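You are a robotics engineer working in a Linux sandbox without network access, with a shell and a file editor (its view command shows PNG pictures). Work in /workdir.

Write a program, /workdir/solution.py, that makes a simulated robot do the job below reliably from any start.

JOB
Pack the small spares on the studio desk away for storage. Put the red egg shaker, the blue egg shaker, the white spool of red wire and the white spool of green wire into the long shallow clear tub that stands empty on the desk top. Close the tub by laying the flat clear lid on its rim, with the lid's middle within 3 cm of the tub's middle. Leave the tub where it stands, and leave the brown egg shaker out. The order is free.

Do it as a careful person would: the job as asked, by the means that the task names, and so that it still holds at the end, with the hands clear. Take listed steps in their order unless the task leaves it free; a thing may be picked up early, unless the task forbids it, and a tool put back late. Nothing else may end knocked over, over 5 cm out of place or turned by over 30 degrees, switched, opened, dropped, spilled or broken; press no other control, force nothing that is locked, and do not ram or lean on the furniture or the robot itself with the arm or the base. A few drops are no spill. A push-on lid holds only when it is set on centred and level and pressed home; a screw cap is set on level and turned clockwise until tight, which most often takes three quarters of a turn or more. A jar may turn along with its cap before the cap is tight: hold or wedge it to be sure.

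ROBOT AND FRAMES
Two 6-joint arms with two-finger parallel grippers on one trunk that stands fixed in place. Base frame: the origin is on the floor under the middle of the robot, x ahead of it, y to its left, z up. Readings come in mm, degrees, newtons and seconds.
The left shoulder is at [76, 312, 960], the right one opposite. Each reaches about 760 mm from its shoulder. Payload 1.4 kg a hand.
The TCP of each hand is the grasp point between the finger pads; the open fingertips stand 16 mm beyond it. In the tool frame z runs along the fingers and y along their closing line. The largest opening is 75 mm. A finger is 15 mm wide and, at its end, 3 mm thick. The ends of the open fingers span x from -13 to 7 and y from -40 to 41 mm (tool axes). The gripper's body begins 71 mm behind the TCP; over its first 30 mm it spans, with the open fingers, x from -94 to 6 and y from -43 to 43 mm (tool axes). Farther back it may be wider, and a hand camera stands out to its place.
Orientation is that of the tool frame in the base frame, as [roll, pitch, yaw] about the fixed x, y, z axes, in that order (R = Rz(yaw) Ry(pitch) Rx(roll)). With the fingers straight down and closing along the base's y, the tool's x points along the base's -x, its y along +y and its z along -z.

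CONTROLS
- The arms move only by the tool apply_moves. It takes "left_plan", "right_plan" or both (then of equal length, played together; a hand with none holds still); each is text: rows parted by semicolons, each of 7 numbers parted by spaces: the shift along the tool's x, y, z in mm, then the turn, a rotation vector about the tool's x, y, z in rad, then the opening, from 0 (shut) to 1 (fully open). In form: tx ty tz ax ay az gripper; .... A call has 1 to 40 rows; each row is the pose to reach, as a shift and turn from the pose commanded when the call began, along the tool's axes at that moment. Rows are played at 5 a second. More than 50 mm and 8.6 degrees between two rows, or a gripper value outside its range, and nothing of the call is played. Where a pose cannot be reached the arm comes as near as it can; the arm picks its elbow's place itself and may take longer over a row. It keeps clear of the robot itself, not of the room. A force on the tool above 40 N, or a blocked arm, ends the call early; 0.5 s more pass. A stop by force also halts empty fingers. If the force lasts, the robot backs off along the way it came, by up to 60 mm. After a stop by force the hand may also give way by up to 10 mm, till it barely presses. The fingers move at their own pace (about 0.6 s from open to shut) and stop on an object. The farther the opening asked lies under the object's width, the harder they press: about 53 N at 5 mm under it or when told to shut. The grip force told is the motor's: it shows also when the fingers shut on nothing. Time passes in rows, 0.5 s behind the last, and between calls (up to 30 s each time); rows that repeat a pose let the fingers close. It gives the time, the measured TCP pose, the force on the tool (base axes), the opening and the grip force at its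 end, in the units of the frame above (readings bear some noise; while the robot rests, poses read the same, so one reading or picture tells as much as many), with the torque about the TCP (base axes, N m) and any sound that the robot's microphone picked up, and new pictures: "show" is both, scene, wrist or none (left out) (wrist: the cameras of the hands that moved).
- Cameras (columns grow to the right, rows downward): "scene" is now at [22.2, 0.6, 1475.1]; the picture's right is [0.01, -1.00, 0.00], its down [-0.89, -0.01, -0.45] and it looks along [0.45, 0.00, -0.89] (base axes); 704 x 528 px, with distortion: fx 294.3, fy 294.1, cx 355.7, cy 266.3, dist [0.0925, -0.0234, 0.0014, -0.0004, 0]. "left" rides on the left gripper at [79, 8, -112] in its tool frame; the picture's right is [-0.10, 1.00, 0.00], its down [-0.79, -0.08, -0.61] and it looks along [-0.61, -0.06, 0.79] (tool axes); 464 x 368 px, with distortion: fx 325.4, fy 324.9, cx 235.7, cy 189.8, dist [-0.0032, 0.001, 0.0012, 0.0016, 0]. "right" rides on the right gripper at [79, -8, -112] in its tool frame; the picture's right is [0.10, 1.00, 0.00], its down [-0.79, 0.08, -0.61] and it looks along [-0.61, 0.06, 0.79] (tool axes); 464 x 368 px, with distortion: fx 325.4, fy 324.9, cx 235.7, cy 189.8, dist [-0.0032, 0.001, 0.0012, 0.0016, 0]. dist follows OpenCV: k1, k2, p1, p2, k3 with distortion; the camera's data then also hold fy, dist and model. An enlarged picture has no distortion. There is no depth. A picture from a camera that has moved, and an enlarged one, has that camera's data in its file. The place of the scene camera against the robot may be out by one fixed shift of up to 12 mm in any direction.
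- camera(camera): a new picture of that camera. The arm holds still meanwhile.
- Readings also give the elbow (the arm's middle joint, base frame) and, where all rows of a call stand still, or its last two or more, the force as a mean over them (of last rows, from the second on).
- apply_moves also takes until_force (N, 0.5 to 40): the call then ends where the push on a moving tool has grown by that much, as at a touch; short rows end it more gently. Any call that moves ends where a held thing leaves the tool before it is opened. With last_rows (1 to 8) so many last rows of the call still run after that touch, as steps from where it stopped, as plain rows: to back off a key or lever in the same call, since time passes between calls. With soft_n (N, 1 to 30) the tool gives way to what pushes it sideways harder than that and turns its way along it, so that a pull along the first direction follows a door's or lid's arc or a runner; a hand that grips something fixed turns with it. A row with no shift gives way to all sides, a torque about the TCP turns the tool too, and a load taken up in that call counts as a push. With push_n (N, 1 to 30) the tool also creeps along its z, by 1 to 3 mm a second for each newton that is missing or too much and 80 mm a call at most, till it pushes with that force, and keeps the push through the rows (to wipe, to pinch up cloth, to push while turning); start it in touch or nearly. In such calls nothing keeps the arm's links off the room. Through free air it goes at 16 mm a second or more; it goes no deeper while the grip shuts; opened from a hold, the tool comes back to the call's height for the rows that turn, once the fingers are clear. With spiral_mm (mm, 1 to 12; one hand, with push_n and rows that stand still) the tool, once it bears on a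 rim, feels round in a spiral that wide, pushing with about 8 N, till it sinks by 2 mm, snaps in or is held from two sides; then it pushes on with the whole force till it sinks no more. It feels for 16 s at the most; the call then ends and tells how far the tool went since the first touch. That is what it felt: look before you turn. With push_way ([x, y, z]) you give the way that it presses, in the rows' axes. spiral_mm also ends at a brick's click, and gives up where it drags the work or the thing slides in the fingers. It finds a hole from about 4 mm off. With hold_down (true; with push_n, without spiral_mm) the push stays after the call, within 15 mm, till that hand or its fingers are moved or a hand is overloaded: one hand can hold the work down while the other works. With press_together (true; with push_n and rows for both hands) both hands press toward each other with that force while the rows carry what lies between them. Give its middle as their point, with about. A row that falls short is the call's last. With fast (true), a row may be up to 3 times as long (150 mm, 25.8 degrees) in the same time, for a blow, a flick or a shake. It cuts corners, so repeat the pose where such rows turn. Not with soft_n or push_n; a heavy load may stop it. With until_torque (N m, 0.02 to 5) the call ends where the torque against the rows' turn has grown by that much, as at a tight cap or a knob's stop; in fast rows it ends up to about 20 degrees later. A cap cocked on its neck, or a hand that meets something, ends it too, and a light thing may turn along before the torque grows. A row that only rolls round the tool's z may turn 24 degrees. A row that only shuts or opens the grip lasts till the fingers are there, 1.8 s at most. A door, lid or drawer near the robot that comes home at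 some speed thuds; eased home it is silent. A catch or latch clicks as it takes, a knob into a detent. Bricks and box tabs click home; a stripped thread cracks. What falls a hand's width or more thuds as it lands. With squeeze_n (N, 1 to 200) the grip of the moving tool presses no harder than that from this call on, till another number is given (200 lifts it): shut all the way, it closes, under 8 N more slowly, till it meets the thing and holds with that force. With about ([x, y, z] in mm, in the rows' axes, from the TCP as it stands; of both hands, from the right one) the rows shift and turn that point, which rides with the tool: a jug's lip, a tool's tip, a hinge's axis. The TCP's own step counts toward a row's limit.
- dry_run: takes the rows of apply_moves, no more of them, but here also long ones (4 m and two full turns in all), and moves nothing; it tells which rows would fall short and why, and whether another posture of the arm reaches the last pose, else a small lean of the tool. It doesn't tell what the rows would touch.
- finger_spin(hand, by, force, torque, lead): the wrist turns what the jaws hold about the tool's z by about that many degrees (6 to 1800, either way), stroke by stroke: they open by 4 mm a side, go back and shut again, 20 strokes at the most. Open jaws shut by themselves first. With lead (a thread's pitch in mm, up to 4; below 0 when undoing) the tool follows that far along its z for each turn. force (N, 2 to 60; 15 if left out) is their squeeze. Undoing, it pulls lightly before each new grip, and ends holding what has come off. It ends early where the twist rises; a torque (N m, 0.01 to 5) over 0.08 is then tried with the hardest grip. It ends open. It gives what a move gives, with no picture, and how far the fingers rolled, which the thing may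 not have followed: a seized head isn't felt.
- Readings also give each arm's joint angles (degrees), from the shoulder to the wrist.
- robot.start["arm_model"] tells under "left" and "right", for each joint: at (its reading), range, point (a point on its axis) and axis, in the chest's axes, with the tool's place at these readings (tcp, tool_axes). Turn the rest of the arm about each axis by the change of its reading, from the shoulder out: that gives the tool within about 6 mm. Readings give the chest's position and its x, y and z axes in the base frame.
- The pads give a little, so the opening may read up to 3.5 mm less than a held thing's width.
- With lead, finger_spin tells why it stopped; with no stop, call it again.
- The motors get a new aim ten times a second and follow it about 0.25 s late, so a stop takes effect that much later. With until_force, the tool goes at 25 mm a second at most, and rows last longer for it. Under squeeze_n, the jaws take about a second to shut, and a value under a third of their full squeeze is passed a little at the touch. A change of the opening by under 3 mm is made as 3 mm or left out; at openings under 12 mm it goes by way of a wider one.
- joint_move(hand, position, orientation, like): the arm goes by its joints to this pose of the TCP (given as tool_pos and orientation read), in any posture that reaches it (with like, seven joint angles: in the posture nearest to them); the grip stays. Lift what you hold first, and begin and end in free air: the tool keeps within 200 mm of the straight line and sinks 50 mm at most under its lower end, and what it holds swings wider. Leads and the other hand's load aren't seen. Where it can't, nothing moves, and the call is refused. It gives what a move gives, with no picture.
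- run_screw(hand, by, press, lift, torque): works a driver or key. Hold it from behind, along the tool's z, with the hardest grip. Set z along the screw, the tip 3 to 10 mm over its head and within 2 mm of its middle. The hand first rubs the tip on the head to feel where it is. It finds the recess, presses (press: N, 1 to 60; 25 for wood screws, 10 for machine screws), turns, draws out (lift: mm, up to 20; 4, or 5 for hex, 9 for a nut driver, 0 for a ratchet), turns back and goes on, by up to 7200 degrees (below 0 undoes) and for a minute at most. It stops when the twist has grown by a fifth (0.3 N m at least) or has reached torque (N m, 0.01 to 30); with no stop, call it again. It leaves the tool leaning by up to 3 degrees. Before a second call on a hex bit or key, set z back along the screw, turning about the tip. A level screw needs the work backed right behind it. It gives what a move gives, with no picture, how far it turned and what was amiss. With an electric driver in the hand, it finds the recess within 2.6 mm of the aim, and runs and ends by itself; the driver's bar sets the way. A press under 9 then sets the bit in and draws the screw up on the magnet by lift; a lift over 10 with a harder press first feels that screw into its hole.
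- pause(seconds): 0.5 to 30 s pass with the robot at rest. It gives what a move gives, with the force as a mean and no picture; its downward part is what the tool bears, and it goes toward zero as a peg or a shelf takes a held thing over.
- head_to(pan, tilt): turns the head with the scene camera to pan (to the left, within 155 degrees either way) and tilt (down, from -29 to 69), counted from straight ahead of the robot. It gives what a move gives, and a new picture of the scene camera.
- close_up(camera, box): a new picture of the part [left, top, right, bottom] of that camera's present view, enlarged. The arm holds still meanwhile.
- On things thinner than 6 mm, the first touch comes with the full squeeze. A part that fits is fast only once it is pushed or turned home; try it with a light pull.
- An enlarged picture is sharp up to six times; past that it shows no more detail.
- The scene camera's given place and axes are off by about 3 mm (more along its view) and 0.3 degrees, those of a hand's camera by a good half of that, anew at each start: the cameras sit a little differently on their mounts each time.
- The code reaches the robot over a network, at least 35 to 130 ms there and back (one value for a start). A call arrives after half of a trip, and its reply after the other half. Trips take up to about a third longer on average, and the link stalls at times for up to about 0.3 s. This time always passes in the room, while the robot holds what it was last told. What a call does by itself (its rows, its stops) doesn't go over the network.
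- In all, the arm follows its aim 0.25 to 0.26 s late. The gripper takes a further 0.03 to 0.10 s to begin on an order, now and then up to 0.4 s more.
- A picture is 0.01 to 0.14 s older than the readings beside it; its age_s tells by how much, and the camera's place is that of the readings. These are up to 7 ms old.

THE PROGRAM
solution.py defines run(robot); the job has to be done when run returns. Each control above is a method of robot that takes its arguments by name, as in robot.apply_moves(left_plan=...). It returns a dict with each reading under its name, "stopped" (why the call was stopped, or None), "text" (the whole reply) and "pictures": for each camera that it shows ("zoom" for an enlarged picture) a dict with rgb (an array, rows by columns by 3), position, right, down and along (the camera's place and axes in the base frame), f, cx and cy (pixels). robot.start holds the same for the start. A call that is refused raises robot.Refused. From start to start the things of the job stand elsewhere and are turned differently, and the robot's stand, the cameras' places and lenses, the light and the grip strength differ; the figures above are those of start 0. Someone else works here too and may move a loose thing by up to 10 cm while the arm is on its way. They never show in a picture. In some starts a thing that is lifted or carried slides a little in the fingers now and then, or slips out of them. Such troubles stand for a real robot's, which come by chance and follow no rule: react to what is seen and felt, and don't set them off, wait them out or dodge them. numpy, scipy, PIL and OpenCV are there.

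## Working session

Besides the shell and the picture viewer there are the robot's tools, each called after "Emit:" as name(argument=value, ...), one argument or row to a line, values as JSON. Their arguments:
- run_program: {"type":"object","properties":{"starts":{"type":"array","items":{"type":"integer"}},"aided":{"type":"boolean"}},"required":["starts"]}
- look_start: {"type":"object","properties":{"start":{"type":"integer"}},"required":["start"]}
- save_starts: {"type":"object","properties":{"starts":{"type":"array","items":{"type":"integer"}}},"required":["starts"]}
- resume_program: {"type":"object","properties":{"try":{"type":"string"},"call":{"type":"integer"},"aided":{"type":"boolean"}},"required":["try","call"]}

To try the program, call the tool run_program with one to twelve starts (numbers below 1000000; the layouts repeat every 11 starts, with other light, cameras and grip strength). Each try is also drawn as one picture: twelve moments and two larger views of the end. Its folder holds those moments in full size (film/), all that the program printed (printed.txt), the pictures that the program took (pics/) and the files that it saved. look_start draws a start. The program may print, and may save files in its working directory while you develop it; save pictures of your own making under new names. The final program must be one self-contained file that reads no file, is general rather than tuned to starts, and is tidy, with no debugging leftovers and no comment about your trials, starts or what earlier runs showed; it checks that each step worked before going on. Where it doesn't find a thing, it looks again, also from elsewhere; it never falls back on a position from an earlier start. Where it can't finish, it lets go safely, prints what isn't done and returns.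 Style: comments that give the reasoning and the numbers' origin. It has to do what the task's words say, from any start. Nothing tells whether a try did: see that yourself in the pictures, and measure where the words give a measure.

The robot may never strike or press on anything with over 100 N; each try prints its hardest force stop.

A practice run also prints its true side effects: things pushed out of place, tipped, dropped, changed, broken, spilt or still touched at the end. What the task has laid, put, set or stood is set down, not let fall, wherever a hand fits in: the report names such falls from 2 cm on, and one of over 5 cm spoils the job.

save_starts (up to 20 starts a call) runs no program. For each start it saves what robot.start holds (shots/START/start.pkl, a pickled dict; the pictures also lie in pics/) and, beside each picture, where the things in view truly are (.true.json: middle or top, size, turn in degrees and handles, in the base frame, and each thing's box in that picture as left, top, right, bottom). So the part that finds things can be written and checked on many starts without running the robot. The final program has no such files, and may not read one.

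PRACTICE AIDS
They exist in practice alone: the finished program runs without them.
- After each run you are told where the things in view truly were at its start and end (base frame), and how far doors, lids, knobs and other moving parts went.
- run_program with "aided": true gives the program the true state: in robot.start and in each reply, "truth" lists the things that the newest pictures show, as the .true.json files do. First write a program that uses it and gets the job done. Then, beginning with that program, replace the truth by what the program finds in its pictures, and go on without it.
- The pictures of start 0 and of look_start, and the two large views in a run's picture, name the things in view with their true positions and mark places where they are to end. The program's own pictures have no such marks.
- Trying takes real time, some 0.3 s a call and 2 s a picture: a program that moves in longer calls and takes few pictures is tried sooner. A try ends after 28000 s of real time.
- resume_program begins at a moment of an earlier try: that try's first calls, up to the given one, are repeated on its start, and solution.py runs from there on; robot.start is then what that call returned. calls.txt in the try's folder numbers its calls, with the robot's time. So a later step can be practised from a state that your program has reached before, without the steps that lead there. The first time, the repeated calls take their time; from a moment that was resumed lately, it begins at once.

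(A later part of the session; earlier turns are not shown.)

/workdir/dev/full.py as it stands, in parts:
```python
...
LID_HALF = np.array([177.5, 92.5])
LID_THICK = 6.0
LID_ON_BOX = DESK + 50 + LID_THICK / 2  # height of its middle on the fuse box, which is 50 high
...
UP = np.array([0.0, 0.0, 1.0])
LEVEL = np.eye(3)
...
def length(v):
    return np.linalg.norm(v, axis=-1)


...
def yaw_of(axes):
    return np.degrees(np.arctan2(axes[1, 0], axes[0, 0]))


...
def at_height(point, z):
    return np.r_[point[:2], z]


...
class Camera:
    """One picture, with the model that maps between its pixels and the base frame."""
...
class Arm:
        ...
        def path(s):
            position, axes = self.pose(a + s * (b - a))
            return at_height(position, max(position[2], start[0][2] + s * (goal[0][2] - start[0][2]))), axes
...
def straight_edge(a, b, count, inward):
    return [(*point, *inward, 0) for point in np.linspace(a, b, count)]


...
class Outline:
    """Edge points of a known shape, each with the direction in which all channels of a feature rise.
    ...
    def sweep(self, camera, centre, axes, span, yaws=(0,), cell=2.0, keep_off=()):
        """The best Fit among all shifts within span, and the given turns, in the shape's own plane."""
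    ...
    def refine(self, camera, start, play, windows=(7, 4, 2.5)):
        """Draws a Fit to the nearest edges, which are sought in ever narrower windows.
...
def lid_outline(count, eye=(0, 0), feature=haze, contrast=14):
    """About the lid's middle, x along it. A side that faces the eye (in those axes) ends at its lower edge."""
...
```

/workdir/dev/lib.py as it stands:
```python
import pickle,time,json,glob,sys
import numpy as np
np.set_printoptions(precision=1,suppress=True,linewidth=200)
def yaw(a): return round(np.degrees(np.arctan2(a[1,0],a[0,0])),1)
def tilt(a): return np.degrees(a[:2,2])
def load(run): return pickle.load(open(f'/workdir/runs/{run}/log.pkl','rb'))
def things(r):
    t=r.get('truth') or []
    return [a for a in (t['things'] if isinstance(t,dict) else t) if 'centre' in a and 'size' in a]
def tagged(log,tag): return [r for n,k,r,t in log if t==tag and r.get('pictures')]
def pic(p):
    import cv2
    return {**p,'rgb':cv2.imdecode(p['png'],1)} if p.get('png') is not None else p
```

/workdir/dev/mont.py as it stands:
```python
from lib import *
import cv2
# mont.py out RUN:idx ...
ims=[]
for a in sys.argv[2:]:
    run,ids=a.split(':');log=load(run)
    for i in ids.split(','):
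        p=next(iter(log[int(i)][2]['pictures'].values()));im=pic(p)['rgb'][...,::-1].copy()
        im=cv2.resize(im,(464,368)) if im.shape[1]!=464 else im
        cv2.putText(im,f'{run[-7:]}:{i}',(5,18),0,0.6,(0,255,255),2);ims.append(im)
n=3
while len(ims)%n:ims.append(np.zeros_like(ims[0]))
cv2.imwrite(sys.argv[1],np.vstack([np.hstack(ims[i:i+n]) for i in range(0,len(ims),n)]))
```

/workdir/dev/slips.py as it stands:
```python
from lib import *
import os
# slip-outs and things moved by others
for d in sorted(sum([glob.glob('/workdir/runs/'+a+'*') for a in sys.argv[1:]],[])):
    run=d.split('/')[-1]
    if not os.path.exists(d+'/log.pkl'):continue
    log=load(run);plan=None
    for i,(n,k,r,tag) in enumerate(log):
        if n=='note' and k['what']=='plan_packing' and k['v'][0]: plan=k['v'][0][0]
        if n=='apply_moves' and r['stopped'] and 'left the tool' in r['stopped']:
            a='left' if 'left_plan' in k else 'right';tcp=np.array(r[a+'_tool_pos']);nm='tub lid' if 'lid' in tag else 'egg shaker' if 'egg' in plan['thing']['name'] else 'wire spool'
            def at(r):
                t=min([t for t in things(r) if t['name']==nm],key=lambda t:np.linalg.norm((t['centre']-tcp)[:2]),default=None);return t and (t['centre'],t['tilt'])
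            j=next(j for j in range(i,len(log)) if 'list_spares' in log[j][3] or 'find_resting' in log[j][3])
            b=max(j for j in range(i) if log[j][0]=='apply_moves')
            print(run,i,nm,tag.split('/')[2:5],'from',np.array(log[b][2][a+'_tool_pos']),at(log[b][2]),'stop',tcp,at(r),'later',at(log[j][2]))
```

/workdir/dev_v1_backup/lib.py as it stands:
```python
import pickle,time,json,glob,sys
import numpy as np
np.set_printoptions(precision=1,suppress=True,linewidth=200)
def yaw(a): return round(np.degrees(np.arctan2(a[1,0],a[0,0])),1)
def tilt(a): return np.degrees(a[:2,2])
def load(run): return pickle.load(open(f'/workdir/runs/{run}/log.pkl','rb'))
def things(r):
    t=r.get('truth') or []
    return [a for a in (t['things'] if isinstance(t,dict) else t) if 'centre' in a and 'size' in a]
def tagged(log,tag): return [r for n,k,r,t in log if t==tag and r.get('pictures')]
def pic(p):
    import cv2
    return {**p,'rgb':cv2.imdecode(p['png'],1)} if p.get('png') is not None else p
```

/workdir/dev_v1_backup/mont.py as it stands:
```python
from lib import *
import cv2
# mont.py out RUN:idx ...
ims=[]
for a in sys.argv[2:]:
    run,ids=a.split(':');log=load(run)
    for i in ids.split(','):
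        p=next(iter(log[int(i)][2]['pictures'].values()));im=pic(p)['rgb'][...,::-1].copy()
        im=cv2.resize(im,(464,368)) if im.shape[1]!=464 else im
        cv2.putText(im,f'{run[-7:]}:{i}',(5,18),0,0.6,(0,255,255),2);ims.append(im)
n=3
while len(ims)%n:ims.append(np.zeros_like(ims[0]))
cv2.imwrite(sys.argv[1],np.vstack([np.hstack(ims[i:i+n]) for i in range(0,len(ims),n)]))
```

```bash
cd /workdir/dev; python3 sm.py 017; python3 slips.py 017; python3 an.py 017_start59 | grep -n -i "approach_lid\|pinch \|seek_lid" | cut -c1-260 | tail -50
```

```text
017_start55 F14@108 nosight [22] | wl10>10 r17,28 e-4,1 h0 t1>0 | er10>10 r26,19 e-2,-2 h0 t2>0 | el20>20 r48,18 e-1,0 h0 t2>0 | wr45>25 r12,12 e-7,-4 h9 t21>0 || AGAIN red spool is not where it was seen. lid 2 0.1 degrees. 
017_start56 F16@79 nosight [] | wl25>25 r28,27 e3,6 h4 t5>0 | er20>20 r13,11 e2,2 h0 t2>0 | el30>30 r48,19 e-3,-1 h2 t3>0 | wr35>35 r5,6 e2,3 h0 t1>0 || lid 1 -0.1 degrees. 
017_start57 F15@74 nosight [] | er25>25 r25,32 e5,-9 h1 t9>0 | wl20>20 r36,18 e-0,6 h1 t3>0 | el20>20 r52,19 e-1,4 h1 t4>0 | wr25>25 r19,16 e2,1 h0 t0>0 || lid 2 -0.3 degrees. 
017_start58 F17@206 nosight [] | wl35>35 r37,19 e1,2 h0 t0>0 | er15>15 r25,15 e-0,-2 h2 t1>0 | el30>30 r48,14 e-0,4 h0 t1>0 | STOP@141:stopped in row 12 (right hand): the held thing left the tool; the comm | wr30>30 r10,7 e-0,-2 h0 t0>0 || AGAIN right arm was stopped in row 12 (right hand): the held thing left the tool; the commanded pose is now the measured one. lid 1 0.0 degrees. 
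017_start59 F15@68 nosight [133] | el25>25 r41,7 e-5,2 h4 t0>0 | wl5>20 r26,11 e-12,4 h7 t15>0 | er45>50 r15,20 e2,-3 h1 t5>0 | wr25>30 r16,17 e3,-8 h3 t6>0 || AGAIN green spool is not where it was seen. AGAIN lid is not where it was seen. AGAIN lid is not where it was seen. AGAIN lid is not where it was seen. lid 3 0.3 degrees. 
017_start60 F14@38 nosight [] | er25>25 r30,18 e-2,3 h0 t1>0 | wl15>15 r51,29 e-5,0 h1 t2>0 | wr45>50 r21,13 e-1,-1 h1 t1>0 | el45>45 r31,16 e-4,5 h0 t1>0 || lid 2 -0.3 degrees. 
017_start61 F15@108 nosight [] | wl20>20 r24,29 e0,6 h1 t3>0 | er40>40 r26,11 e-0,-1 h0 t1>0 | el15>15 r34,24 e-5,7 h1 t12>0 | wr35>35 r13,17 e-1,-1 h0 t1>0 || lid 3 0.6 degrees. 
017_start62 F16@259 nosight [109] | wl20>20 r49,33 e-2,1 h0 t0>0 | er10>10 r20,18 e-6,-8 h0 t4>0 | wr20>20 r10,17 e-9,-21 h1 t2>0 | STOP@156:stopped in row 7 (left hand): the held thing left the tool; the comman | STOP@183:stopped in row 6 (left hand): the held thing left the tool; the comman | el40>25 r39,18 e11,9 h-5 t105>97 || AGAIN left arm was stopped in row 7 (left hand): the held thing left the tool; the commanded pose is now the measured one. AGAIN left arm was stopped in row 6 (left hand): the held thing left the tool; the commanded pose is now the measured one. lid 1 0.9 degrees. 
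017_start63 F16@148 nosight [] | er20>20 r11,23 e-3,-0 h0 t1>0 | wl20>20 r32,29 e5,7 h2 t4>0 | wr50>50 r10,13 e-1,-1 h1 t3>0 | el35>35 r36,18 e4,7 h0 t1>0 || lid 1 -0.1 degrees. 
017_start64 F14@41 nosight [57] | er50>50 r17,5 e0,-10 h0 t4>0 | wr45>45 r17,7 e4,-3 h5 t2>0 | wl40>20 r23,10 e-10,3 h15 t18>0 | el50>30 r10,15 e25,-1 h7 t21>97 || AGAIN red spool is not where it was seen. lid 2 -0.4 degrees. 
017_start65 F16@113 nosight [] | er10>10 r25,19 e1,-0 h0 t1>0 | wl20>20 r30,34 e-1,7 h0 t0>0 | wr30>50 r5,12 e7,7 h8 t20>0 | el30>30 r40,22 e2,10 h0 t1>0 || lid 1 -0.2 degrees. 
017_start66 F15@167 nosight [] | wl15>15 r40,17 e-0,1 h1 t1>0 | er30>30 r17,17 e-1,-5 h1 t9>0 | el15>15 r50,17 e-3,2 h0 t2>0 | STOP@139:stopped in row 8 (right hand): the held thing left the tool; the comma | wr35>25 r13,18 e2,-0 h4 t8>0 || AGAIN right arm was stopped in row 8 (right hand): the held thing left the tool; the commanded pose is now the measured one. lid 2 0.4 degrees. 
017_start58 141 wire spool ['carry_into_tub', 'rise', 'reach'] from [ 650.  -261.6  875.9] ([652.0, -263.0, 865.0], 2) stop [ 649.7 -261.2  956.5] ([651.0, -254.0, 835.0], 0) later ([651.0, -254.0, 835.0], 0)
017_start62 156 egg shaker ['carry_into_tub', 'rise', 'reach'] from [593.2 312.3 880.1] ([594.0, 316.0, 886.0], 1) stop [593.8 312.1 944.8] ([597.0, 361.0, 843.0], 70) later ([597.0, 361.0, 843.0], 70)
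017_start62 183 egg shaker ['carry_into_tub', 'rise', 'reach'] from [602.3 355.8 888.4] ([599.0, 359.0, 886.0], 71) stop [604.  354.8 955.4] ([650.0, 346.0, 841.0], 94) later ([661.0, 341.0, 841.0], 97)
017_start66 139 wire spool ['carry_into_tub', 'rise', 'reach'] from [ 594.9 -220.9  843.6] ([596.0, -216.0, 835.0], 0) stop [ 593.4 -220.7  877. ] ([590.0, -214.0, 835.0], 0) later ([590.0, -214.0, 835.0], 0)
11:10 c10 survey/search/<genexpr>/find_lid/seek_lid/close_up close_up spo[552 271 835]y-32t0 sha[532 383 848]y-108t0 sha[ 555 -220 848]y34t0 spo[ 645 -214 835]y64t0 lid[ 560 -370 873]y-90t0 tub[580 50 857]y0t0
12:11 c11 survey/search/<genexpr>/find_lid/seek_lid/close_up close_up spo[552 271 835]y-32t0 sha[532 383 848]y-108t0 sha[ 555 -220 848]y34t0 spo[ 645 -214 835]y64t0 lid[ 560 -370 873]y-90t0 tub[580 50 857]y0t0
48:47 c41 survey/search/<genexpr>/find_lid/lid_again/seek_lid/close_up close_up spo[552 271 835]y-32t0 sha[613 155 852]y-118t0 sha[ 555 -220 848]y34t0 spo[ 645 -214 835]y64t0 lid[ 560 -370 873]y-90t0 tub[580 50 857]y0t0
49:48 c42 survey/search/<genexpr>/find_lid/lid_again/seek_lid/close_up close_up spo[552 271 835]y-32t0 sha[613 155 852]y-118t0 sha[ 555 -220 848]y34t0 spo[ 645 -214 835]y64t0 lid[ 560 -370 873]y-90t0 tub[580 50 857]y0t0
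86:85 c73 survey/search/<genexpr>/find_lid/lid_again/seek_lid/close_up close_up spo[536 140 839]y-133t0 sha[613 155 852]y-118t0 sha[ 555 -220 848]y34t0 spo[ 645 -214 835]y64t0 lid[ 560 -370 873]y-90t0 tub[580 50 857]y0t0
87:86 c74 survey/search/<genexpr>/find_lid/lid_again/seek_lid/close_up close_up spo[536 140 839]y-133t0 sha[613 155 852]y-118t0 sha[ 555 -220 848]y34t0 spo[ 645 -214 835]y64t0 lid[ 560 -370 873]y-90t0 tub[580 50 857]y0t0
125:124 c106 survey/search/<genexpr>/find_lid/lid_again/seek_lid/close_up close_up spo[536 140 839]y-133t0 sha[613 155 852]y-118t0 sha[603 61 852]y149t0 spo[ 645 -214 835]y64t0 lid[ 560 -370 873]y-90t0 tub[580 50 857]y0t0
126:125 c107 survey/search/<genexpr>/find_lid/lid_again/seek_lid/close_up close_up spo[536 140 839]y-133t0 sha[613 155 852]y-118t0 sha[603 61 852]y149t0 spo[ 645 -214 835]y64t0 lid[ 560 -370 873]y-90t0 tub[580 50 857]y0t0
140:139 c118 survey/search/<genexpr>/find_lid/lid_again/seek_lid/close_up close_up spo[536 140 839]y-133t0 sha[613 155 852]y-118t0 sha[603 61 852]y149t0 spo[ 579 -193 835]y67t0 lid[ 560 -370 873]y-90t0 tub[580 50 857]y0t0
141:140 c119 survey/search/<genexpr>/find_lid/lid_again/seek_lid/close_up close_up spo[536 140 839]y-133t0 sha[613 155 852]y-118t0 sha[603 61 852]y149t0 spo[ 579 -193 835]y67t0 lid[ 560 -370 873]y-90t0 tub[580 50 857]y0t0
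185:184 c157 survey/search/<genexpr>/find_lid/lid_again/seek_lid/close_up close_up spo[536 140 839]y-133t0 sha[613 155 852]y-118t0 sha[603 61 852]y149t0 spo[567 -33 839]y-6t0 lid[ 560 -370 873]y-90t0 tub[580 50 857]y0t0
186:185 c158 survey/search/<genexpr>/find_lid/lid_again/seek_lid/close_up close_up spo[536 140 839]y-133t0 sha[613 155 852]y-118t0 sha[603 61 852]y149t0 spo[567 -33 839]y-6t0 lid[ 560 -370 873]y-90t0 tub[580 50 857]y0t0
191:191    pinch left [-70.   91.5   0. ] 12
192:192 c162 move_lid/approach_lid/reach t296 l [647.1  45.7 990.9] F [-1.9  0.3  0.9] o 71.8 
193:193 c163 move_lid/approach_lid/reach t300 l [ 491.9 -246.5  974.8] F [0.  1.4 1. ] o 68.9 
194:194 c164 move_lid/approach_lid/lid_again/seek_lid/close_up close_up spo[536 140 839]y-133t0 sha[613 155 852]y-118t0 sha[603 61 852]y149t0 spo[567 -33 839]y-6t0 lid[ 560 -370 873]y-90t0 tub[580 50 857]y0t0
195:195 c165 move_lid/approach_lid/lid_again/seek_lid/close_up close_up spo[536 140 839]y-133t0 sha[613 155 852]y-118t0 sha[603 61 852]y149t0 spo[567 -33 839]y-6t0 lid[ 560 -370 873]y-90t0 tub[580 50 857]y0t0
202:202 c171 survey/search/<genexpr>/find_lid/lid_again/seek_lid/close_up close_up spo[536 140 839]y-133t0 sha[613 155 852]y-118t0 sha[603 61 852]y149t0 spo[567 -33 839]y-6t0 lid[ 560 -370 873]y-90t0 tub[580 50 857]y0t0
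203:203 c172 survey/search/<genexpr>/find_lid/lid_again/seek_lid/close_up close_up spo[536 140 839]y-133t0 sha[613 155 852]y-118t0 sha[603 61 852]y149t0 spo[567 -33 839]y-6t0 lid[ 560 -370 873]y-90t0 tub[580 50 857]y0t0
204:204    pinch left [-70.   91.5   0. ] 12
205:205 c173 move_lid/approach_lid/reach t324 l [648.9  45.  991.6] F [-11.3   2.4  -1.5] o 71.8 
206:206 c174 move_lid/approach_lid/reach t328 l [ 492.4 -246.5  974.7] F [-5.   4.9 -0.2] o 68.9 
207:207 c175 move_lid/approach_lid/lid_again/seek_lid/close_up close_up spo[536 140 839]y-133t0 sha[613 155 852]y-118t0 sha[603 61 852]y149t0 spo[567 -33 839]y-6t0 lid[ 560 -370 873]y-90t0 tub[580 50 857]y0t0
208:208 c176 move_lid/approach_lid/lid_again/seek_lid/close_up close_up spo[536 140 839]y-133t0 sha[613 155 852]y-118t0 sha[603 61 852]y149t0 spo[567 -33 839]y-6t0 lid[ 560 -370 873]y-90t0 tub[580 50 857]y0t0
215:215 c182 survey/search/<genexpr>/find_lid/lid_again/seek_lid/close_up close_up spo[536 140 839]y-133t0 sha[613 155 852]y-118t0 sha[603 61 852]y149t0 spo[567 -33 839]y-6t0 lid[ 560 -370 873]y-90t0 tub[580 50 857]y0t0
216:216 c183 survey/search/<genexpr>/find_lid/lid_again/seek_lid/close_up close_up spo[536 140 839]y-133t0 sha[613 155 852]y-118t0 sha[603 61 852]y149t0 spo[567 -33 839]y-6t0 lid[ 560 -370 873]y-90t0 tub[580 50 857]y0t0
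217:217    pinch left [-70.   91.5   0. ] 12
218:218 c184 move_lid/approach_lid/reach t351 l [648.6  44.2 987.5] F [-2.7  1.1 -0.3] o 71.8 
219:219 c185 move_lid/approach_lid/reach t355 l [ 493.1 -247.   975.5] F [0.7 0.4 0.3] o 68.9 
220:220 c186 move_lid/approach_lid/lid_again/seek_lid/close_up close_up spo[536 140 839]y-133t0 sha[613 155 852]y-118t0 sha[603 61 852]y149t0 spo[567 -33 839]y-6t0 lid[ 560 -370 873]y-90t0 tub[580 50 857]y0t0
221:221 c187 move_lid/approach_lid/lid_again/seek_lid/close_up close_up spo[536 140 839]y-133t0 sha[613 155 852]y-118t0 sha[603 61 852]y149t0 spo[567 -33 839]y-6t0 lid[ 560 -370 873]y-90t0 tub[580 50 857]y0t0
228:228 c193 survey/search/<genexpr>/find_lid/lid_again/seek_lid/close_up close_up spo[536 140 839]y-133t0 sha[613 155 852]y-118t0 sha[603 61 852]y149t0 spo[567 -33 839]y-6t0 lid[ 560 -370 873]y-90t0 tub[580 50 857]y0t0
229:229 c194 survey/search/<genexpr>/find_lid/lid_again/seek_lid/close_up close_up spo[536 140 839]y-133t0 sha[613 155 852]y-118t0 sha[603 61 852]y149t0 spo[567 -33 839]y-6t0 lid[ 560 -370 873]y-90t0 tub[580 50 857]y0t0
230:230    pinch left [-70.   91.5   0. ] 12
231:231 c195 move_lid/approach_lid/reach t379 l [648.2  44.2 992. ] F [-11.6   2.5  -1.4] o 71.8 
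232:232 c196 move_lid/approach_lid/reach t383 l [ 490.7 -246.3  975.2] F [-5.   5.4  1.4] o 68.9 
233:233 c197 move_lid/approach_lid/lid_again/seek_lid/close_up close_up spo[536 140 839]y-133t0 sha[613 155 852]y-118t0 sha[603 61 852]y149t0 spo[567 -33 839]y-6t0 lid[ 560 -370 873]y-90t0 tub[580 50 857]y0t0
234:234 c198 move_lid/approach_lid/lid_again/seek_lid/close_up close_up spo[536 140 839]y-133t0 sha[613 155 852]y-118t0 sha[603 61 852]y149t0 spo[567 -33 839]y-6t0 lid[ 560 -370 873]y-90t0 tub[580 50 857]y0t0
235:235 c199 move_lid/approach_lid/reach t385 l [ 489.7 -247.   894.1] F [-0.4  0.8  2.5] o 68.9 
236:236 c200 move_lid/approach_lid/reach t386 l [ 492.3 -246.6  897. ] F [-7.3  7.4  2.8] o 68.9 
237:237 c201 move_lid/approach_lid/lid_again/seek_lid/close_up close_up spo[536 140 839]y-133t0 sha[613 155 852]y-118t0 sha[603 61 852]y149t0 spo[567 -33 839]y-6t0 lid[ 560 -370 873]y-90t0 tub[580 50 857]y0t0
238:238 c202 move_lid/approach_lid/lid_again/seek_lid/close_up close_up spo[536 140 839]y-133t0 sha[613 155 852]y-118t0 sha[603 61 852]y149t0 spo[567 -33 839]y-6t0 lid[ 560 -370 873]y-90t0 tub[580 50 857]y0t0
239:239 c203 move_lid/approach_lid/reach t389 l [ 492.4 -276.5  897. ] F [-7.3  9.   2.9] o 68.9 
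```

```bash
cd /workdir/dev; python3 mont.py /workdir/pics/a.png 017_start59:194,195,203,233,234,238; python3 an.py 017_start62 140 200 | cut -c1-230
```

```text
140    survey tub [533.9   2.2] 90.1 lid 0.86 [ 515.7 -418.2  871.9] [('red spool', array([534.2,  37.9])), ('red egg', array([ 531.8, -129.8])), ('green spool', array([528.7, -80.4])), ('blue egg', array([599.5, 321.5]))] shift [
141    plan blue egg left 20.0 52 20.0 19 [533.7 107.2 849. ]
142 c122 pack/approach/reach t217 l [577.2 320.  973.3] F [-9.3  0.7 -2.7] o 66.5 
143 c123 pack/approach/reach t220 l [576.9 320.5 914.4] F [-0.9  0.2  0.6] o 66.5 
144 c124 pack/approach/sight/look camera spo[529 36 839]y178t0 sha[596 319 848]y169t0 sha[ 527 -132 852]y-169t0 spo[524 -82 839]y115t0 lid[ 510 -420 873]y-90t0 tub[530  0 857]y0t0
145    sight (array([602.3, 314.4, 844.2]), array([0., 0., 1.]))
146 c125 pack/approach/reach t222 l [589.  314.4 875. ] F [-0.9 -0.7  0.6] o 66.5 
147 c126 pack/approach/sight/look camera spo[529 36 839]y178t0 sha[596 319 848]y169t0 sha[ 527 -132 852]y-169t0 spo[524 -82 839]y115t0 lid[ 510 -420 873]y-90t0 tub[530  0 857]y0t0
148    sight (array([601.1, 313.7, 843.8]), array([0., 0., 1.]))
149 c127 pack/approach/reach t223 l [595.1 313.6 840.4] F [-4.1  1.3  0.5] o 66.5 
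150 c128 pack/approach/sight/look camera spo[529 36 839]y178t0 sha[596 319 848]y169t0 sha[ 527 -132 852]y-169t0 spo[524 -82 839]y115t0 lid[ 510 -420 873]y-90t0 tub[530  0 857]y0t0
151    sight (array([599.6, 313.2, 844.2]), array([0., 0., 1.]))
152 c129 pack/approach/reach t224 l [594.2 313.2 839.5] F [ 1.9  0.  -0.3] o 66.5 
153 c130 pack/approach/reach t225 l [595.  312.4 842.4] F [ 2.1  0.5 -1.1] o 66.5 
154 c131 pack/grip t229 l [595.  312.4 843.1] F [5.7 0.6 0.5] o 42.6 
155 c132 pack/carry_into_tub/rise/reach t230 l [593.2 312.3 880.1] F [-12.1   0.7  -3.1] o 42.6 
156 c133 pack/carry_into_tub/rise/reach t232 l [593.8 312.1 944.8] F [-13.8  -0.2  -4.3] o 31.5 stopped in row 7 (left hand): the held thing left the tool; the commanded pose is now the measured one
157 c134 pack/grip t234 l [593.8 312.6 939.8] F [-8.6  0.2 -2.9] o 10.6 
158 c135 pack/withdraw/rise/reach t236 l [594.7 312.1 970.2] F [-7.6 -1.1 -1.7] o 0.0 
159 c136 pack/withdraw/park t242 l [ 155.   557.3 1028.6] F [2.3 2.5 2.4] o 74.1 
160 c137 pack/withdraw/park joint_move spo[529 36 839]y178t0 sha[597 361 843]y-180t70 sha[ 527 -132 852]y-169t0 spo[524 -82 839]y115t0 lid[ 510 -420 873]y-90t0 tub[530  0 857]y0t0
161 c138 survey/search/<genexpr>/find_tub/tub_again/close_up close_up spo[529 36 839]y178t0 sha[597 361 843]y-180t70 sha[ 527 -132 852]y-169t0 spo[524 -82 839]y115t0 lid[ 510 -420 873]y-90t0 tub[530  0 857]y0t0
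162 c139 survey/search/<genexpr>/find_lid/lid_again/seek_lid/close_up close_up spo[529 36 839]y178t0 sha[597 361 843]y-180t70 sha[ 527 -132 852]y-169t0 spo[524 -82 839]y115t0 lid[ 510 -420 873]y-90t0 tub[530  0 857]y0t0
163 c140 survey/search/<genexpr>/find_lid/lid_again/seek_lid/close_up close_up spo[529 36 839]y178t0 sha[597 361 843]y-180t70 sha[ 527 -132 852]y-169t0 spo[524 -82 839]y115t0 lid[ 510 -420 873]y-90t0 tub[530  0 857]y0t0
164 c141 list_spares/close_up close_up spo[529 36 839]y178t0 sha[597 361 843]y-180t70 sha[ 527 -132 852]y-169t0 spo[524 -82 839]y115t0 lid[ 510 -420 873]y-90t0 tub[530  0 857]y0t0
165 c142 list_spares/close_up close_up spo[529 36 839]y178t0 sha[597 361 843]y-180t70 sha[ 527 -132 852]y-169t0 spo[524 -82 839]y115t0 lid[ 510 -420 873]y-90t0 tub[530  0 857]y0t0
166    survey tub [534.  -1.] 90.1 lid 0.88 [ 515.8 -421.6  871.6] [('red spool', array([534.3,  34.7])), ('red egg', array([ 532.1, -133. ])), ('green spool', array([528.8, -83.6])), ('blue egg', array([603.1, 359.5]))] shift [ 2
167    plan blue egg left 30.0 44 25.0 18 [533.8 104.  849. ]
168 c143 pack/approach/reach t252 l [591.5 330.8 970.5] F [-7.   0.9 -1.5] o 65.1 
169 c144 pack/approach/reach t254 l [588.5 332.6 900.5] F [-12.5   1.2  -2.6] o 65.1 
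170 c145 pack/approach/reach t256 l [590.5 331.8 913.4] F [ 0.1  0.8 -2.6] o 65.1 
171 c146 pack/approach/sight/look camera spo[529 36 839]y178t0 sha[597 361 843]y-180t70 sha[ 527 -132 852]y-169t0 spo[524 -82 839]y115t0 lid[ 510 -420 873]y-90t0 tub[530  0 857]y0t0
172    sight (array([603.9, 360.3, 847.7]), array([0., 1., 0.]))
173 c147 pack/approach/reach t257 l [598.7 345.3 881.8] F [-12.2   0.4  -2.3] o 65.1 
174 c148 pack/approach/sight/look camera spo[529 36 839]y178t0 sha[597 361 843]y-180t70 sha[ 527 -132 852]y-169t0 spo[524 -82 839]y115t0 lid[ 510 -420 873]y-90t0 tub[530  0 857]y0t0
175    sight (array([602.5, 359.8, 846.4]), array([0., 1., 0.]))
176 c149 pack/approach/reach t259 l [603.7 355.3 848.8] F [0.9 0.  0.6] o 65.1 
177 c150 pack/approach/reach t260 l [600.1 356.7 841.3] F [-7.4  0.2 -1.3] o 65.1 
178 c151 pack/approach/sight/look camera spo[529 36 839]y178t0 sha[597 361 843]y-180t70 sha[ 527 -132 852]y-169t0 spo[524 -82 839]y115t0 lid[ 510 -420 873]y-90t0 tub[530  0 857]y0t0
179    sight (array([602.1, 359.9, 844.3]), array([0., 1., 0.]))
180 c152 pack/approach/reach t261 l [600.  356.3 842.4] F [ 6.2 -0.3 -0.2] o 65.1 
181 c153 pack/grip t264 l [601.7 356.  846.5] F [2.5 0.  0.2] o 45.3 
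182 c154 pack/carry_into_tub/rise/reach t266 l [602.3 355.8 888.4] F [-8.3 -0.2 -1.4] o 45.3 
183 c155 pack/carry_into_tub/rise/reach t268 l [604.  354.8 955.4] F [ 9.7 -1.3  5. ] o 34.0 stopped in row 6 (left hand): the held thing left the tool; the commanded pose is now the measured one
184 c156 pack/grip t270 l [603.4 355.4 944.7] F [10.7  0.   1. ] o 3.9 
185 c157 pack/withdraw/rise/reach t271 l [604.1 355.2 981.2] F [-8.   0.1 -3. ] o 0.0 
186 c158 pack/withdraw/park t277 l [ 154.   558.1 1028.6] F [2.8 2.5 2. ] o 75.0 
187 c159 pack/withdraw/park joint_move spo[529 36 839]y178t0 sha[661 341 841]y-24t97 sha[ 527 -132 852]y-169t0 spo[524 -82 839]y115t0 lid[ 510 -420 873]y-90t0 tub[530  0 857]y0t0
188 c160 survey/search/<genexpr>/find_tub/tub_again/close_up close_up spo[529 36 839]y178t0 sha[661 341 841]y-24t97 sha[ 527 -132 852]y-169t0 spo[524 -82 839]y115t0 lid[ 510 -420 873]y-90t0 tub[530  0 857]y0t0
189 c161 survey/search/<genexpr>/find_lid/lid_again/seek_lid/close_up close_up spo[529 36 839]y178t0 sha[661 341 841]y-24t97 sha[ 527 -132 852]y-169t0 spo[524 -82 839]y115t0 lid[ 510 -420 873]y-90t0 tub[530  0 857]y0t0
190 c162 survey/search/<genexpr>/find_lid/lid_again/seek_lid/close_up close_up spo[529 36 839]y178t0 sha[661 341 841]y-24t97 sha[ 527 -132 852]y-169t0 spo[524 -82 839]y115t0 lid[ 510 -420 873]y-90t0 tub[530  0 857]y0t0
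191 c163 list_spares/close_up close_up spo[529 36 839]y178t0 sha[661 341 841]y-24t97 sha[ 527 -132 852]y-169t0 spo[524 -82 839]y115t0 lid[ 510 -420 873]y-90t0 tub[530  0 857]y0t0
192 c164 list_spares/close_up close_up spo[529 36 839]y178t0 sha[661 341 841]y-24t97 sha[ 527 -132 852]y-169t0 spo[524 -82 839]y115t0 lid[ 510 -420 873]y-90t0 tub[530  0 857]y0t0
193    survey tub [533.5  -0.9] 90.1 lid 0.86 [ 515.2 -421.2  871.9] [('red spool', array([533.8,  34.9])), ('red egg', array([ 531.3, -132.9])), ('green spool', array([528.3, -83.4]))] shift [ 2.4 -6.1 -0.4]
194 c165 search/<genexpr>/list_spares/close_up close_up spo[529 36 839]y178t0 sha[661 341 841]y-24t97 sha[ 527 -132 852]y-169t0 spo[524 -82 839]y115t0 lid[ 510 -420 873]y-90t0 tub[530  0 857]y0t0
195 c166 search/<genexpr>/list_spares/close_up close_up spo[529 36 839]y178t0 sha[661 341 841]y-24t97 sha[ 527 -132 852]y-169t0 spo[524 -82 839]y115t0 lid[ 510 -420 873]y-90t0 tub[530  0 857]y0t0
196    survey tub [533.5  -0.9] 90.1 lid 0.86 [ 515.2 -421.2  871.9] [('red spool', array([533.8,  34.9])), ('red egg', array([ 531.5, -132.8])), ('green spool', array([528.4, -83.4]))] shift [ 2.4 -6.1 -0.4]
197 c167 search/<genexpr>/face head_to spo[529 36 839]y178t0 sha[661 341 841]y-24t97 sha[ 527 -132 852]y-169t0 spo[524 -82 839]y115t0 lid[ 510 -420 873]y-90t0 tub[530  0 857]y0t0
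198 c168 search/<genexpr>/list_spares/close_up close_up spo[529 36 839]y178t0 sha[661 341 841]y-24t97 sha[ 527 -132 852]y-169t0 spo[524 -82 839]y115t0 lid[ 510 -420 873]y-90t0 tub[530  0 857]y0t0
199 c169 search/<genexpr>/list_spares/close_up close_up spo[529 36 839]y178t0 sha[661 341 841]y-24t97 sha[ 527 -132 852]y-169t0 spo[524 -82 839]y115t0 lid[ 510 -420 873]y-90t0 tub[530  0 857]y0t0
200    survey tub [533.5  -0.9] 90.1 lid 0.86 [ 515.2 -421.2  871.9] [('red spool', array([530.7,  33.1])), ('red egg', array([ 528.5, -134.3])), ('green spool', array([525.3, -84.7]))] shift [ 2.4 -6.1 -0.4]
```

View /workdir/pics/a.png

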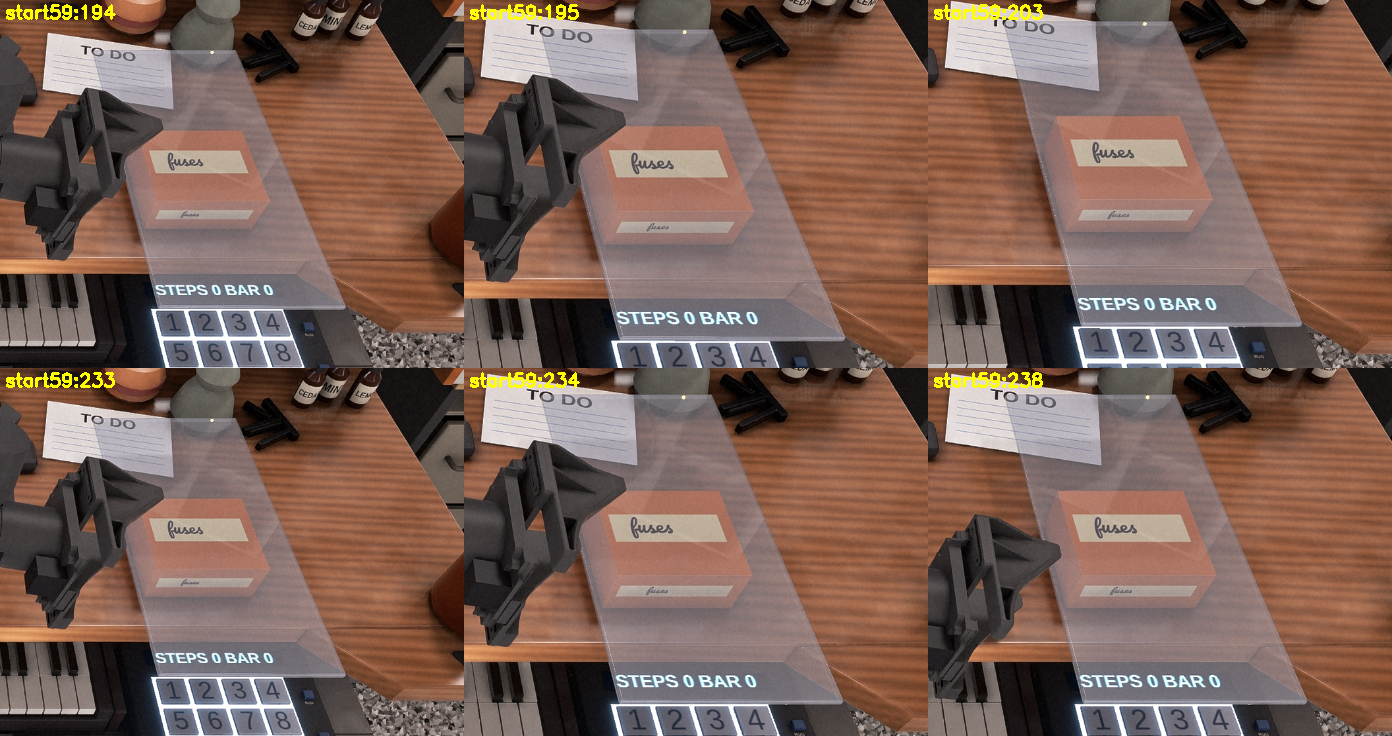

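```bash
cd /workdir/dev; cat > t18.py <<'EOF'
from lib import *
import os
from full import *
res=[]
for d in sorted(glob.glob('/workdir/runs/01[4-9]*')):
    run=d.split('/')[-1]
    if not os.path.exists(d+'/log.pkl'):continue
    log=load(run);o=[];shift=np.zeros(3);lid=None
    idx=[i for i,(n,k,r,t) in enumerate(log) if n=='close_up' and 'seek_lid' in t]
    sv=[(i,k['v']) for i,(n,k,r,t) in enumerate(log) if n=='note' and k['what']=='survey']
    for a,b in zip(idx[::2],idx[1::2]):
        tag=log[a][3]
        if 'approach_lid' not in tag and a!=idx[0]: continue
        v=([v for i,v in sv if i<a] or [sv[0][1]])[-1];shift=v[3];lid=v[1]
        c1=Camera(pic(log[a][2]['pictures']['zoom']),shift);c2=Camera(pic(log[b][2]['pictures']['zoom']),shift)
        out=[]
        for off in ((0,0),(60,0),(-60,0),(0,-60),(50,50)):
            fit = lid_outline(5).sweep(c1, at_height(lid['centre'][:2]+off, LID_ON_BOX), LEVEL, (30,30), yaw_of(lid['axes'])+np.arange(-6,7,3), cell=3)
            fit = lid_outline(14, (c2.position - fit.centre) @ fit.axes).refine(c2, fit, (10, 10, 2, 0, 0, 3))
            out.append((fit.share,length(fit.centre-lid['centre'])))
        o.append(f"{'A' if 'approach' in tag else 'S'}{out[0][0]:.2f}/{out[0][1]:.0f}({max([s for s,d in out[1:] if d>10],default=0):.2f})")
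    print(run,' '.join(o))
EOF
python3 t18.py; python3 mont.py /workdir/pics/a.png 017_start62:191,198 017_start58:191
```

```text
016_start44 S0.85/31(0.85) A0.79/2(0.61) A0.82/1(0.58)
016_start45 S0.80/0(0.65) A0.69/1(0.58) A0.81/0(0.68)
016_start46 S0.81/0(0.63) A0.75/1(0.57) A0.80/0(0.62)
016_start47 S0.77/0(0.67) A0.64/5(0.54) A0.73/0(0.58)
016_start48 S0.74/0(0.63) A0.64/0(0.55) A0.69/0(0.62)
016_start49 S0.79/0(0.67) A0.65/1(0.54) A0.77/0(0.64)
016_start50 S0.83/0(0.67) A0.71/1(0.60) A0.82/1(0.65)
016_start51 S0.88/0(0.64) A0.75/0(0.55) A0.83/0(0.62)
016_start52 S0.87/0(0.65) A0.74/1(0.60) A0.86/0(0.63)
016_start53 S0.75/0(0.63) A0.71/5(0.55) A0.73/0(0.63)
016_start54 S0.83/0(0.65) A0.74/0(0.56) A0.85/0(0.63)
017_start55 S0.63/0(0.83) A0.71/1(0.50) A0.80/0(0.60)
017_start56 S0.68/18(0.69) A0.68/0(0.49) A0.80/0(0.64)
017_start57 S0.87/0(0.68) A0.74/0(0.56) A0.82/0(0.65)
017_start58 S0.88/0(0.67) A0.75/1(0.52) A0.85/0(0.64)
017_start59 S0.73/0(0.69) A0.62/17(0.51) A0.61/17(0.50) A0.60/17(0.51) A0.64/0(0.52) A0.73/0(0.56)
017_start60 S0.77/0(0.63) A0.64/0(0.56) A0.74/0(0.65)
017_start61 S0.83/0(0.65) A0.73/0(0.55) A0.82/0(0.64)
017_start62 S0.88/0(0.65) A0.76/0(0.55) A0.85/0(0.61)
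017_start63 S0.86/0(0.65) A0.71/1(0.54) A0.82/0(0.63)
017_start64 S0.87/0(0.68) A0.76/1(0.62) A0.85/0(0.63)
017_start65 S0.81/0(0.65) A0.69/1(0.54) A0.81/0(0.62)
017_start66 S0.87/0(0.63) A0.79/0(0.55) A0.85/0(0.60)Traceback (most recent call last):
  File "/workdir/dev/mont.py", line 8, in <module>
    p=next(iter(log[int(i)][2]['pictures'].values()));im=pic(p)['rgb'][...,::-1].copy()
                ~~~~~~~~~~~~~~^^^^^^^^^^^^
KeyError: 'pictures'
```

```bash
cd /workdir/dev; cat > t18.py <<'EOF'
from lib import *
import os
from full import *
S=[]
for d in sorted(glob.glob('/workdir/runs/01[4-9]*')):
    run=d.split('/')[-1]
    if not os.path.exists(d+'/log.pkl'):continue
    log=load(run)
    idx=[i for i,(n,k,r,t) in enumerate(log) if n=='close_up' and 'seek_lid' in t]
    sv=[(i,k['v']) for i,(n,k,r,t) in enumerate(log) if n=='note' and k['what']=='survey']
    tl=[t for t in things(log[idx[0]][2]) if t['name']=='tub lid'][0];tt=[t for t in things(log[idx[0]][2]) if t['name']=='clear tub'][0]
    print(run,[ (v[1]['centre'][:2]-v[0]['centre']-np.array(tl['centre'][:2])+tt['centre'][:2]).round().astype(int).tolist() for i,v in sv])
    pairs=list(zip(idx[::2],idx[1::2]))
    for a,b in pairs:
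        tag=log[a][3]
        if 'approach_lid' not in tag and a not in (idx[0],idx[2]): continue
        v=([v for i,v in sv if i<a] or [sv[0][1]])[-1]
        true=np.array(tl['centre'][:2])+v[0]['centre']-tt['centre'][:2]
        S.append((run,a,'approach' in tag,a==idx[0],log[a][2]['pictures']['zoom'],log[b][2]['pictures']['zoom'],v[3],true))
pickle.dump(S,open('lids.pkl','wb'))
EOF
python3 t18.py
```

```text
016_start44 [[30, 0], [-2, 1], [-2, 1], [-1, 1], [-2, 1], [-2, 1]]
016_start45 [[-1, 0], [-2, 0], [-2, 0], [-2, 0], [-2, 0]]
016_start46 [[-2, -1], [-2, -1], [-2, -1], [-2, -1], [-2, -1], [-2, -1]]
016_start47 [[-1, 0], [-1, 0], [-1, 0], [-1, 0], [-1, 0]]
016_start48 [[-2, 0], [-2, 0], [-2, 0], [-2, 0], [-2, 0], [-2, 0], [-2, 0]]
016_start49 [[-1, -1], [-1, -1], [-1, -1], [-1, -1], [-1, -1], [-1, -1]]
016_start50 [[0, 0], [0, 0], [0, 0], [0, 0], [0, 0], [0, 0]]
016_start51 [[2, -1], [2, -1], [2, -1], [2, -1], [2, -1]]
016_start52 [[0, 0], [0, 0], [0, 0], [0, 0], [0, 0]]
016_start53 [[1, -1], [1, -1], [1, -1], [1, -1], [1, -1], [1, -1]]
016_start54 [[-1, 0], [-1, -1], [-1, -1], [-1, -1], [-1, -1]]
017_start55 [[28, 0], [-3, 0], [-3, 0], [-3, 0], [-3, 0], [-3, 0]]
017_start56 [[1, 0], [0, 0], [1, 0], [1, 0], [0, 0], [0, 0], [0, 0], [0, 0], [0, 0]]
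017_start57 [[0, -1], [-1, -1], [0, -1], [-1, -1], [-1, 0]]
017_start58 [[-2, 0], [-2, 0], [-2, 0], [-2, 0], [-2, 0], [-2, 0]]
017_start59 [[-1, 0], [-2, 0], [-1, 0], [-2, 0], [-2, 1], [-2, 0]]
017_start60 [[-1, 1], [-1, 0], [-1, 0], [-1, 0], [-1, 0]]
017_start61 [[1, -1], [1, 0], [1, 0], [1, -1], [1, -1]]
017_start62 [[2, 0], [1, 0], [2, 0], [2, 0], [2, -1], [2, 0], [2, 0], [2, 0], [2, 0], [2, 0]]
017_start63 [[1, 1], [0, 1], [0, 1], [0, 1], [0, 1]]
017_start64 [[-1, 1], [-2, 1], [-2, 1], [-2, 1], [-1, 1], [-1, 1]]
017_start65 [[3, -2], [3, -2], [3, -2], [2, -1], [2, -2]]
017_start66 [[1, -1], [1, -1], [1, -1], [1, -1], [1, -1], [1, -1]]
```

```bash
cd /workdir/dev; cat > t19.py <<'EOF'
from lib import *
from full import *
S=pickle.load(open('lids.pkl','rb'))
def lo(ns,nl, eye=(0, 0), feature=haze, contrast=14):
    edges = []
    for axis, sign in ((0, 1), (0, -1), (1, 1), (1, -1)):
        out, along = sign * LEVEL[axis], LEVEL[1 - axis] * (LID_HALF[1 - axis] - 6)
        faces_eye = sign * eye[axis] > LID_HALF[axis]
        middle = out * (LID_HALF[axis] - 1.2) + UP * LID_THICK * (-0.5 if faces_eye else 0.5)
        edges += straight_edge(middle - along, middle + along, (ns,nl)[axis], -out[:2])
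    return Outline(edges, feature, contrast)
R={}
for run,a,app,first,p1,p2,shift,true in S:
    c1,c2=Camera(pic(p1),shift),Camera(pic(p2),shift)
    eye=c2.position-at_height(true,LID_ON_BOX)
    for name,(ns,nl,cell,con) in dict(a=(5,10,3,14),b=(14,14,2,14),c=(14,14,1,14),d=(14,14,1.5,8),e=(20,10,1,8)).items():
        # second sweep in the close picture
        fit=lo(ns,nl,eye,contrast=con).sweep(c2,at_height(true+[7,3],LID_ON_BOX),LEVEL,(45,12),(-1,0,1),cell=cell)
        s0=fit.share
        wrong=max(lo(ns,nl,eye,contrast=con).sweep(c2,at_height(true+[o,0],LID_ON_BOX),LEVEL,(18,12),(-1,0,1),cell=cell).share for o in(-30,30))
        fit=lo(14,28,eye).refine(c2,fit,(10,10,2,0,0,3))
        R.setdefault(name,[]).append((run[-2:],app,length(fit.centre[:2]-true),fit.share,s0,wrong))
for n,r in R.items():
    print(n,len(r),'bad',[(x[0],x[1],round(x[2])) for x in r if x[2]>6],'minshare',round(min(x[3] for x in r),2),'margin',np.round(np.percentile([x[4]-x[5] for x in r],[0,10,50])*100))
EOF
python3 t19.py
```

```text
a 95 bad [] minshare 0.63 margin [ 6.  8. 12.]
b 95 bad [] minshare 0.63 margin [ 5. 11. 16.]
c 95 bad [] minshare 0.63 margin [ 5.  9. 16.]
d 95 bad [] minshare 0.61 margin [ 7. 11. 17.]
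e 95 bad [] minshare 0.63 margin [16. 19. 23.]
```

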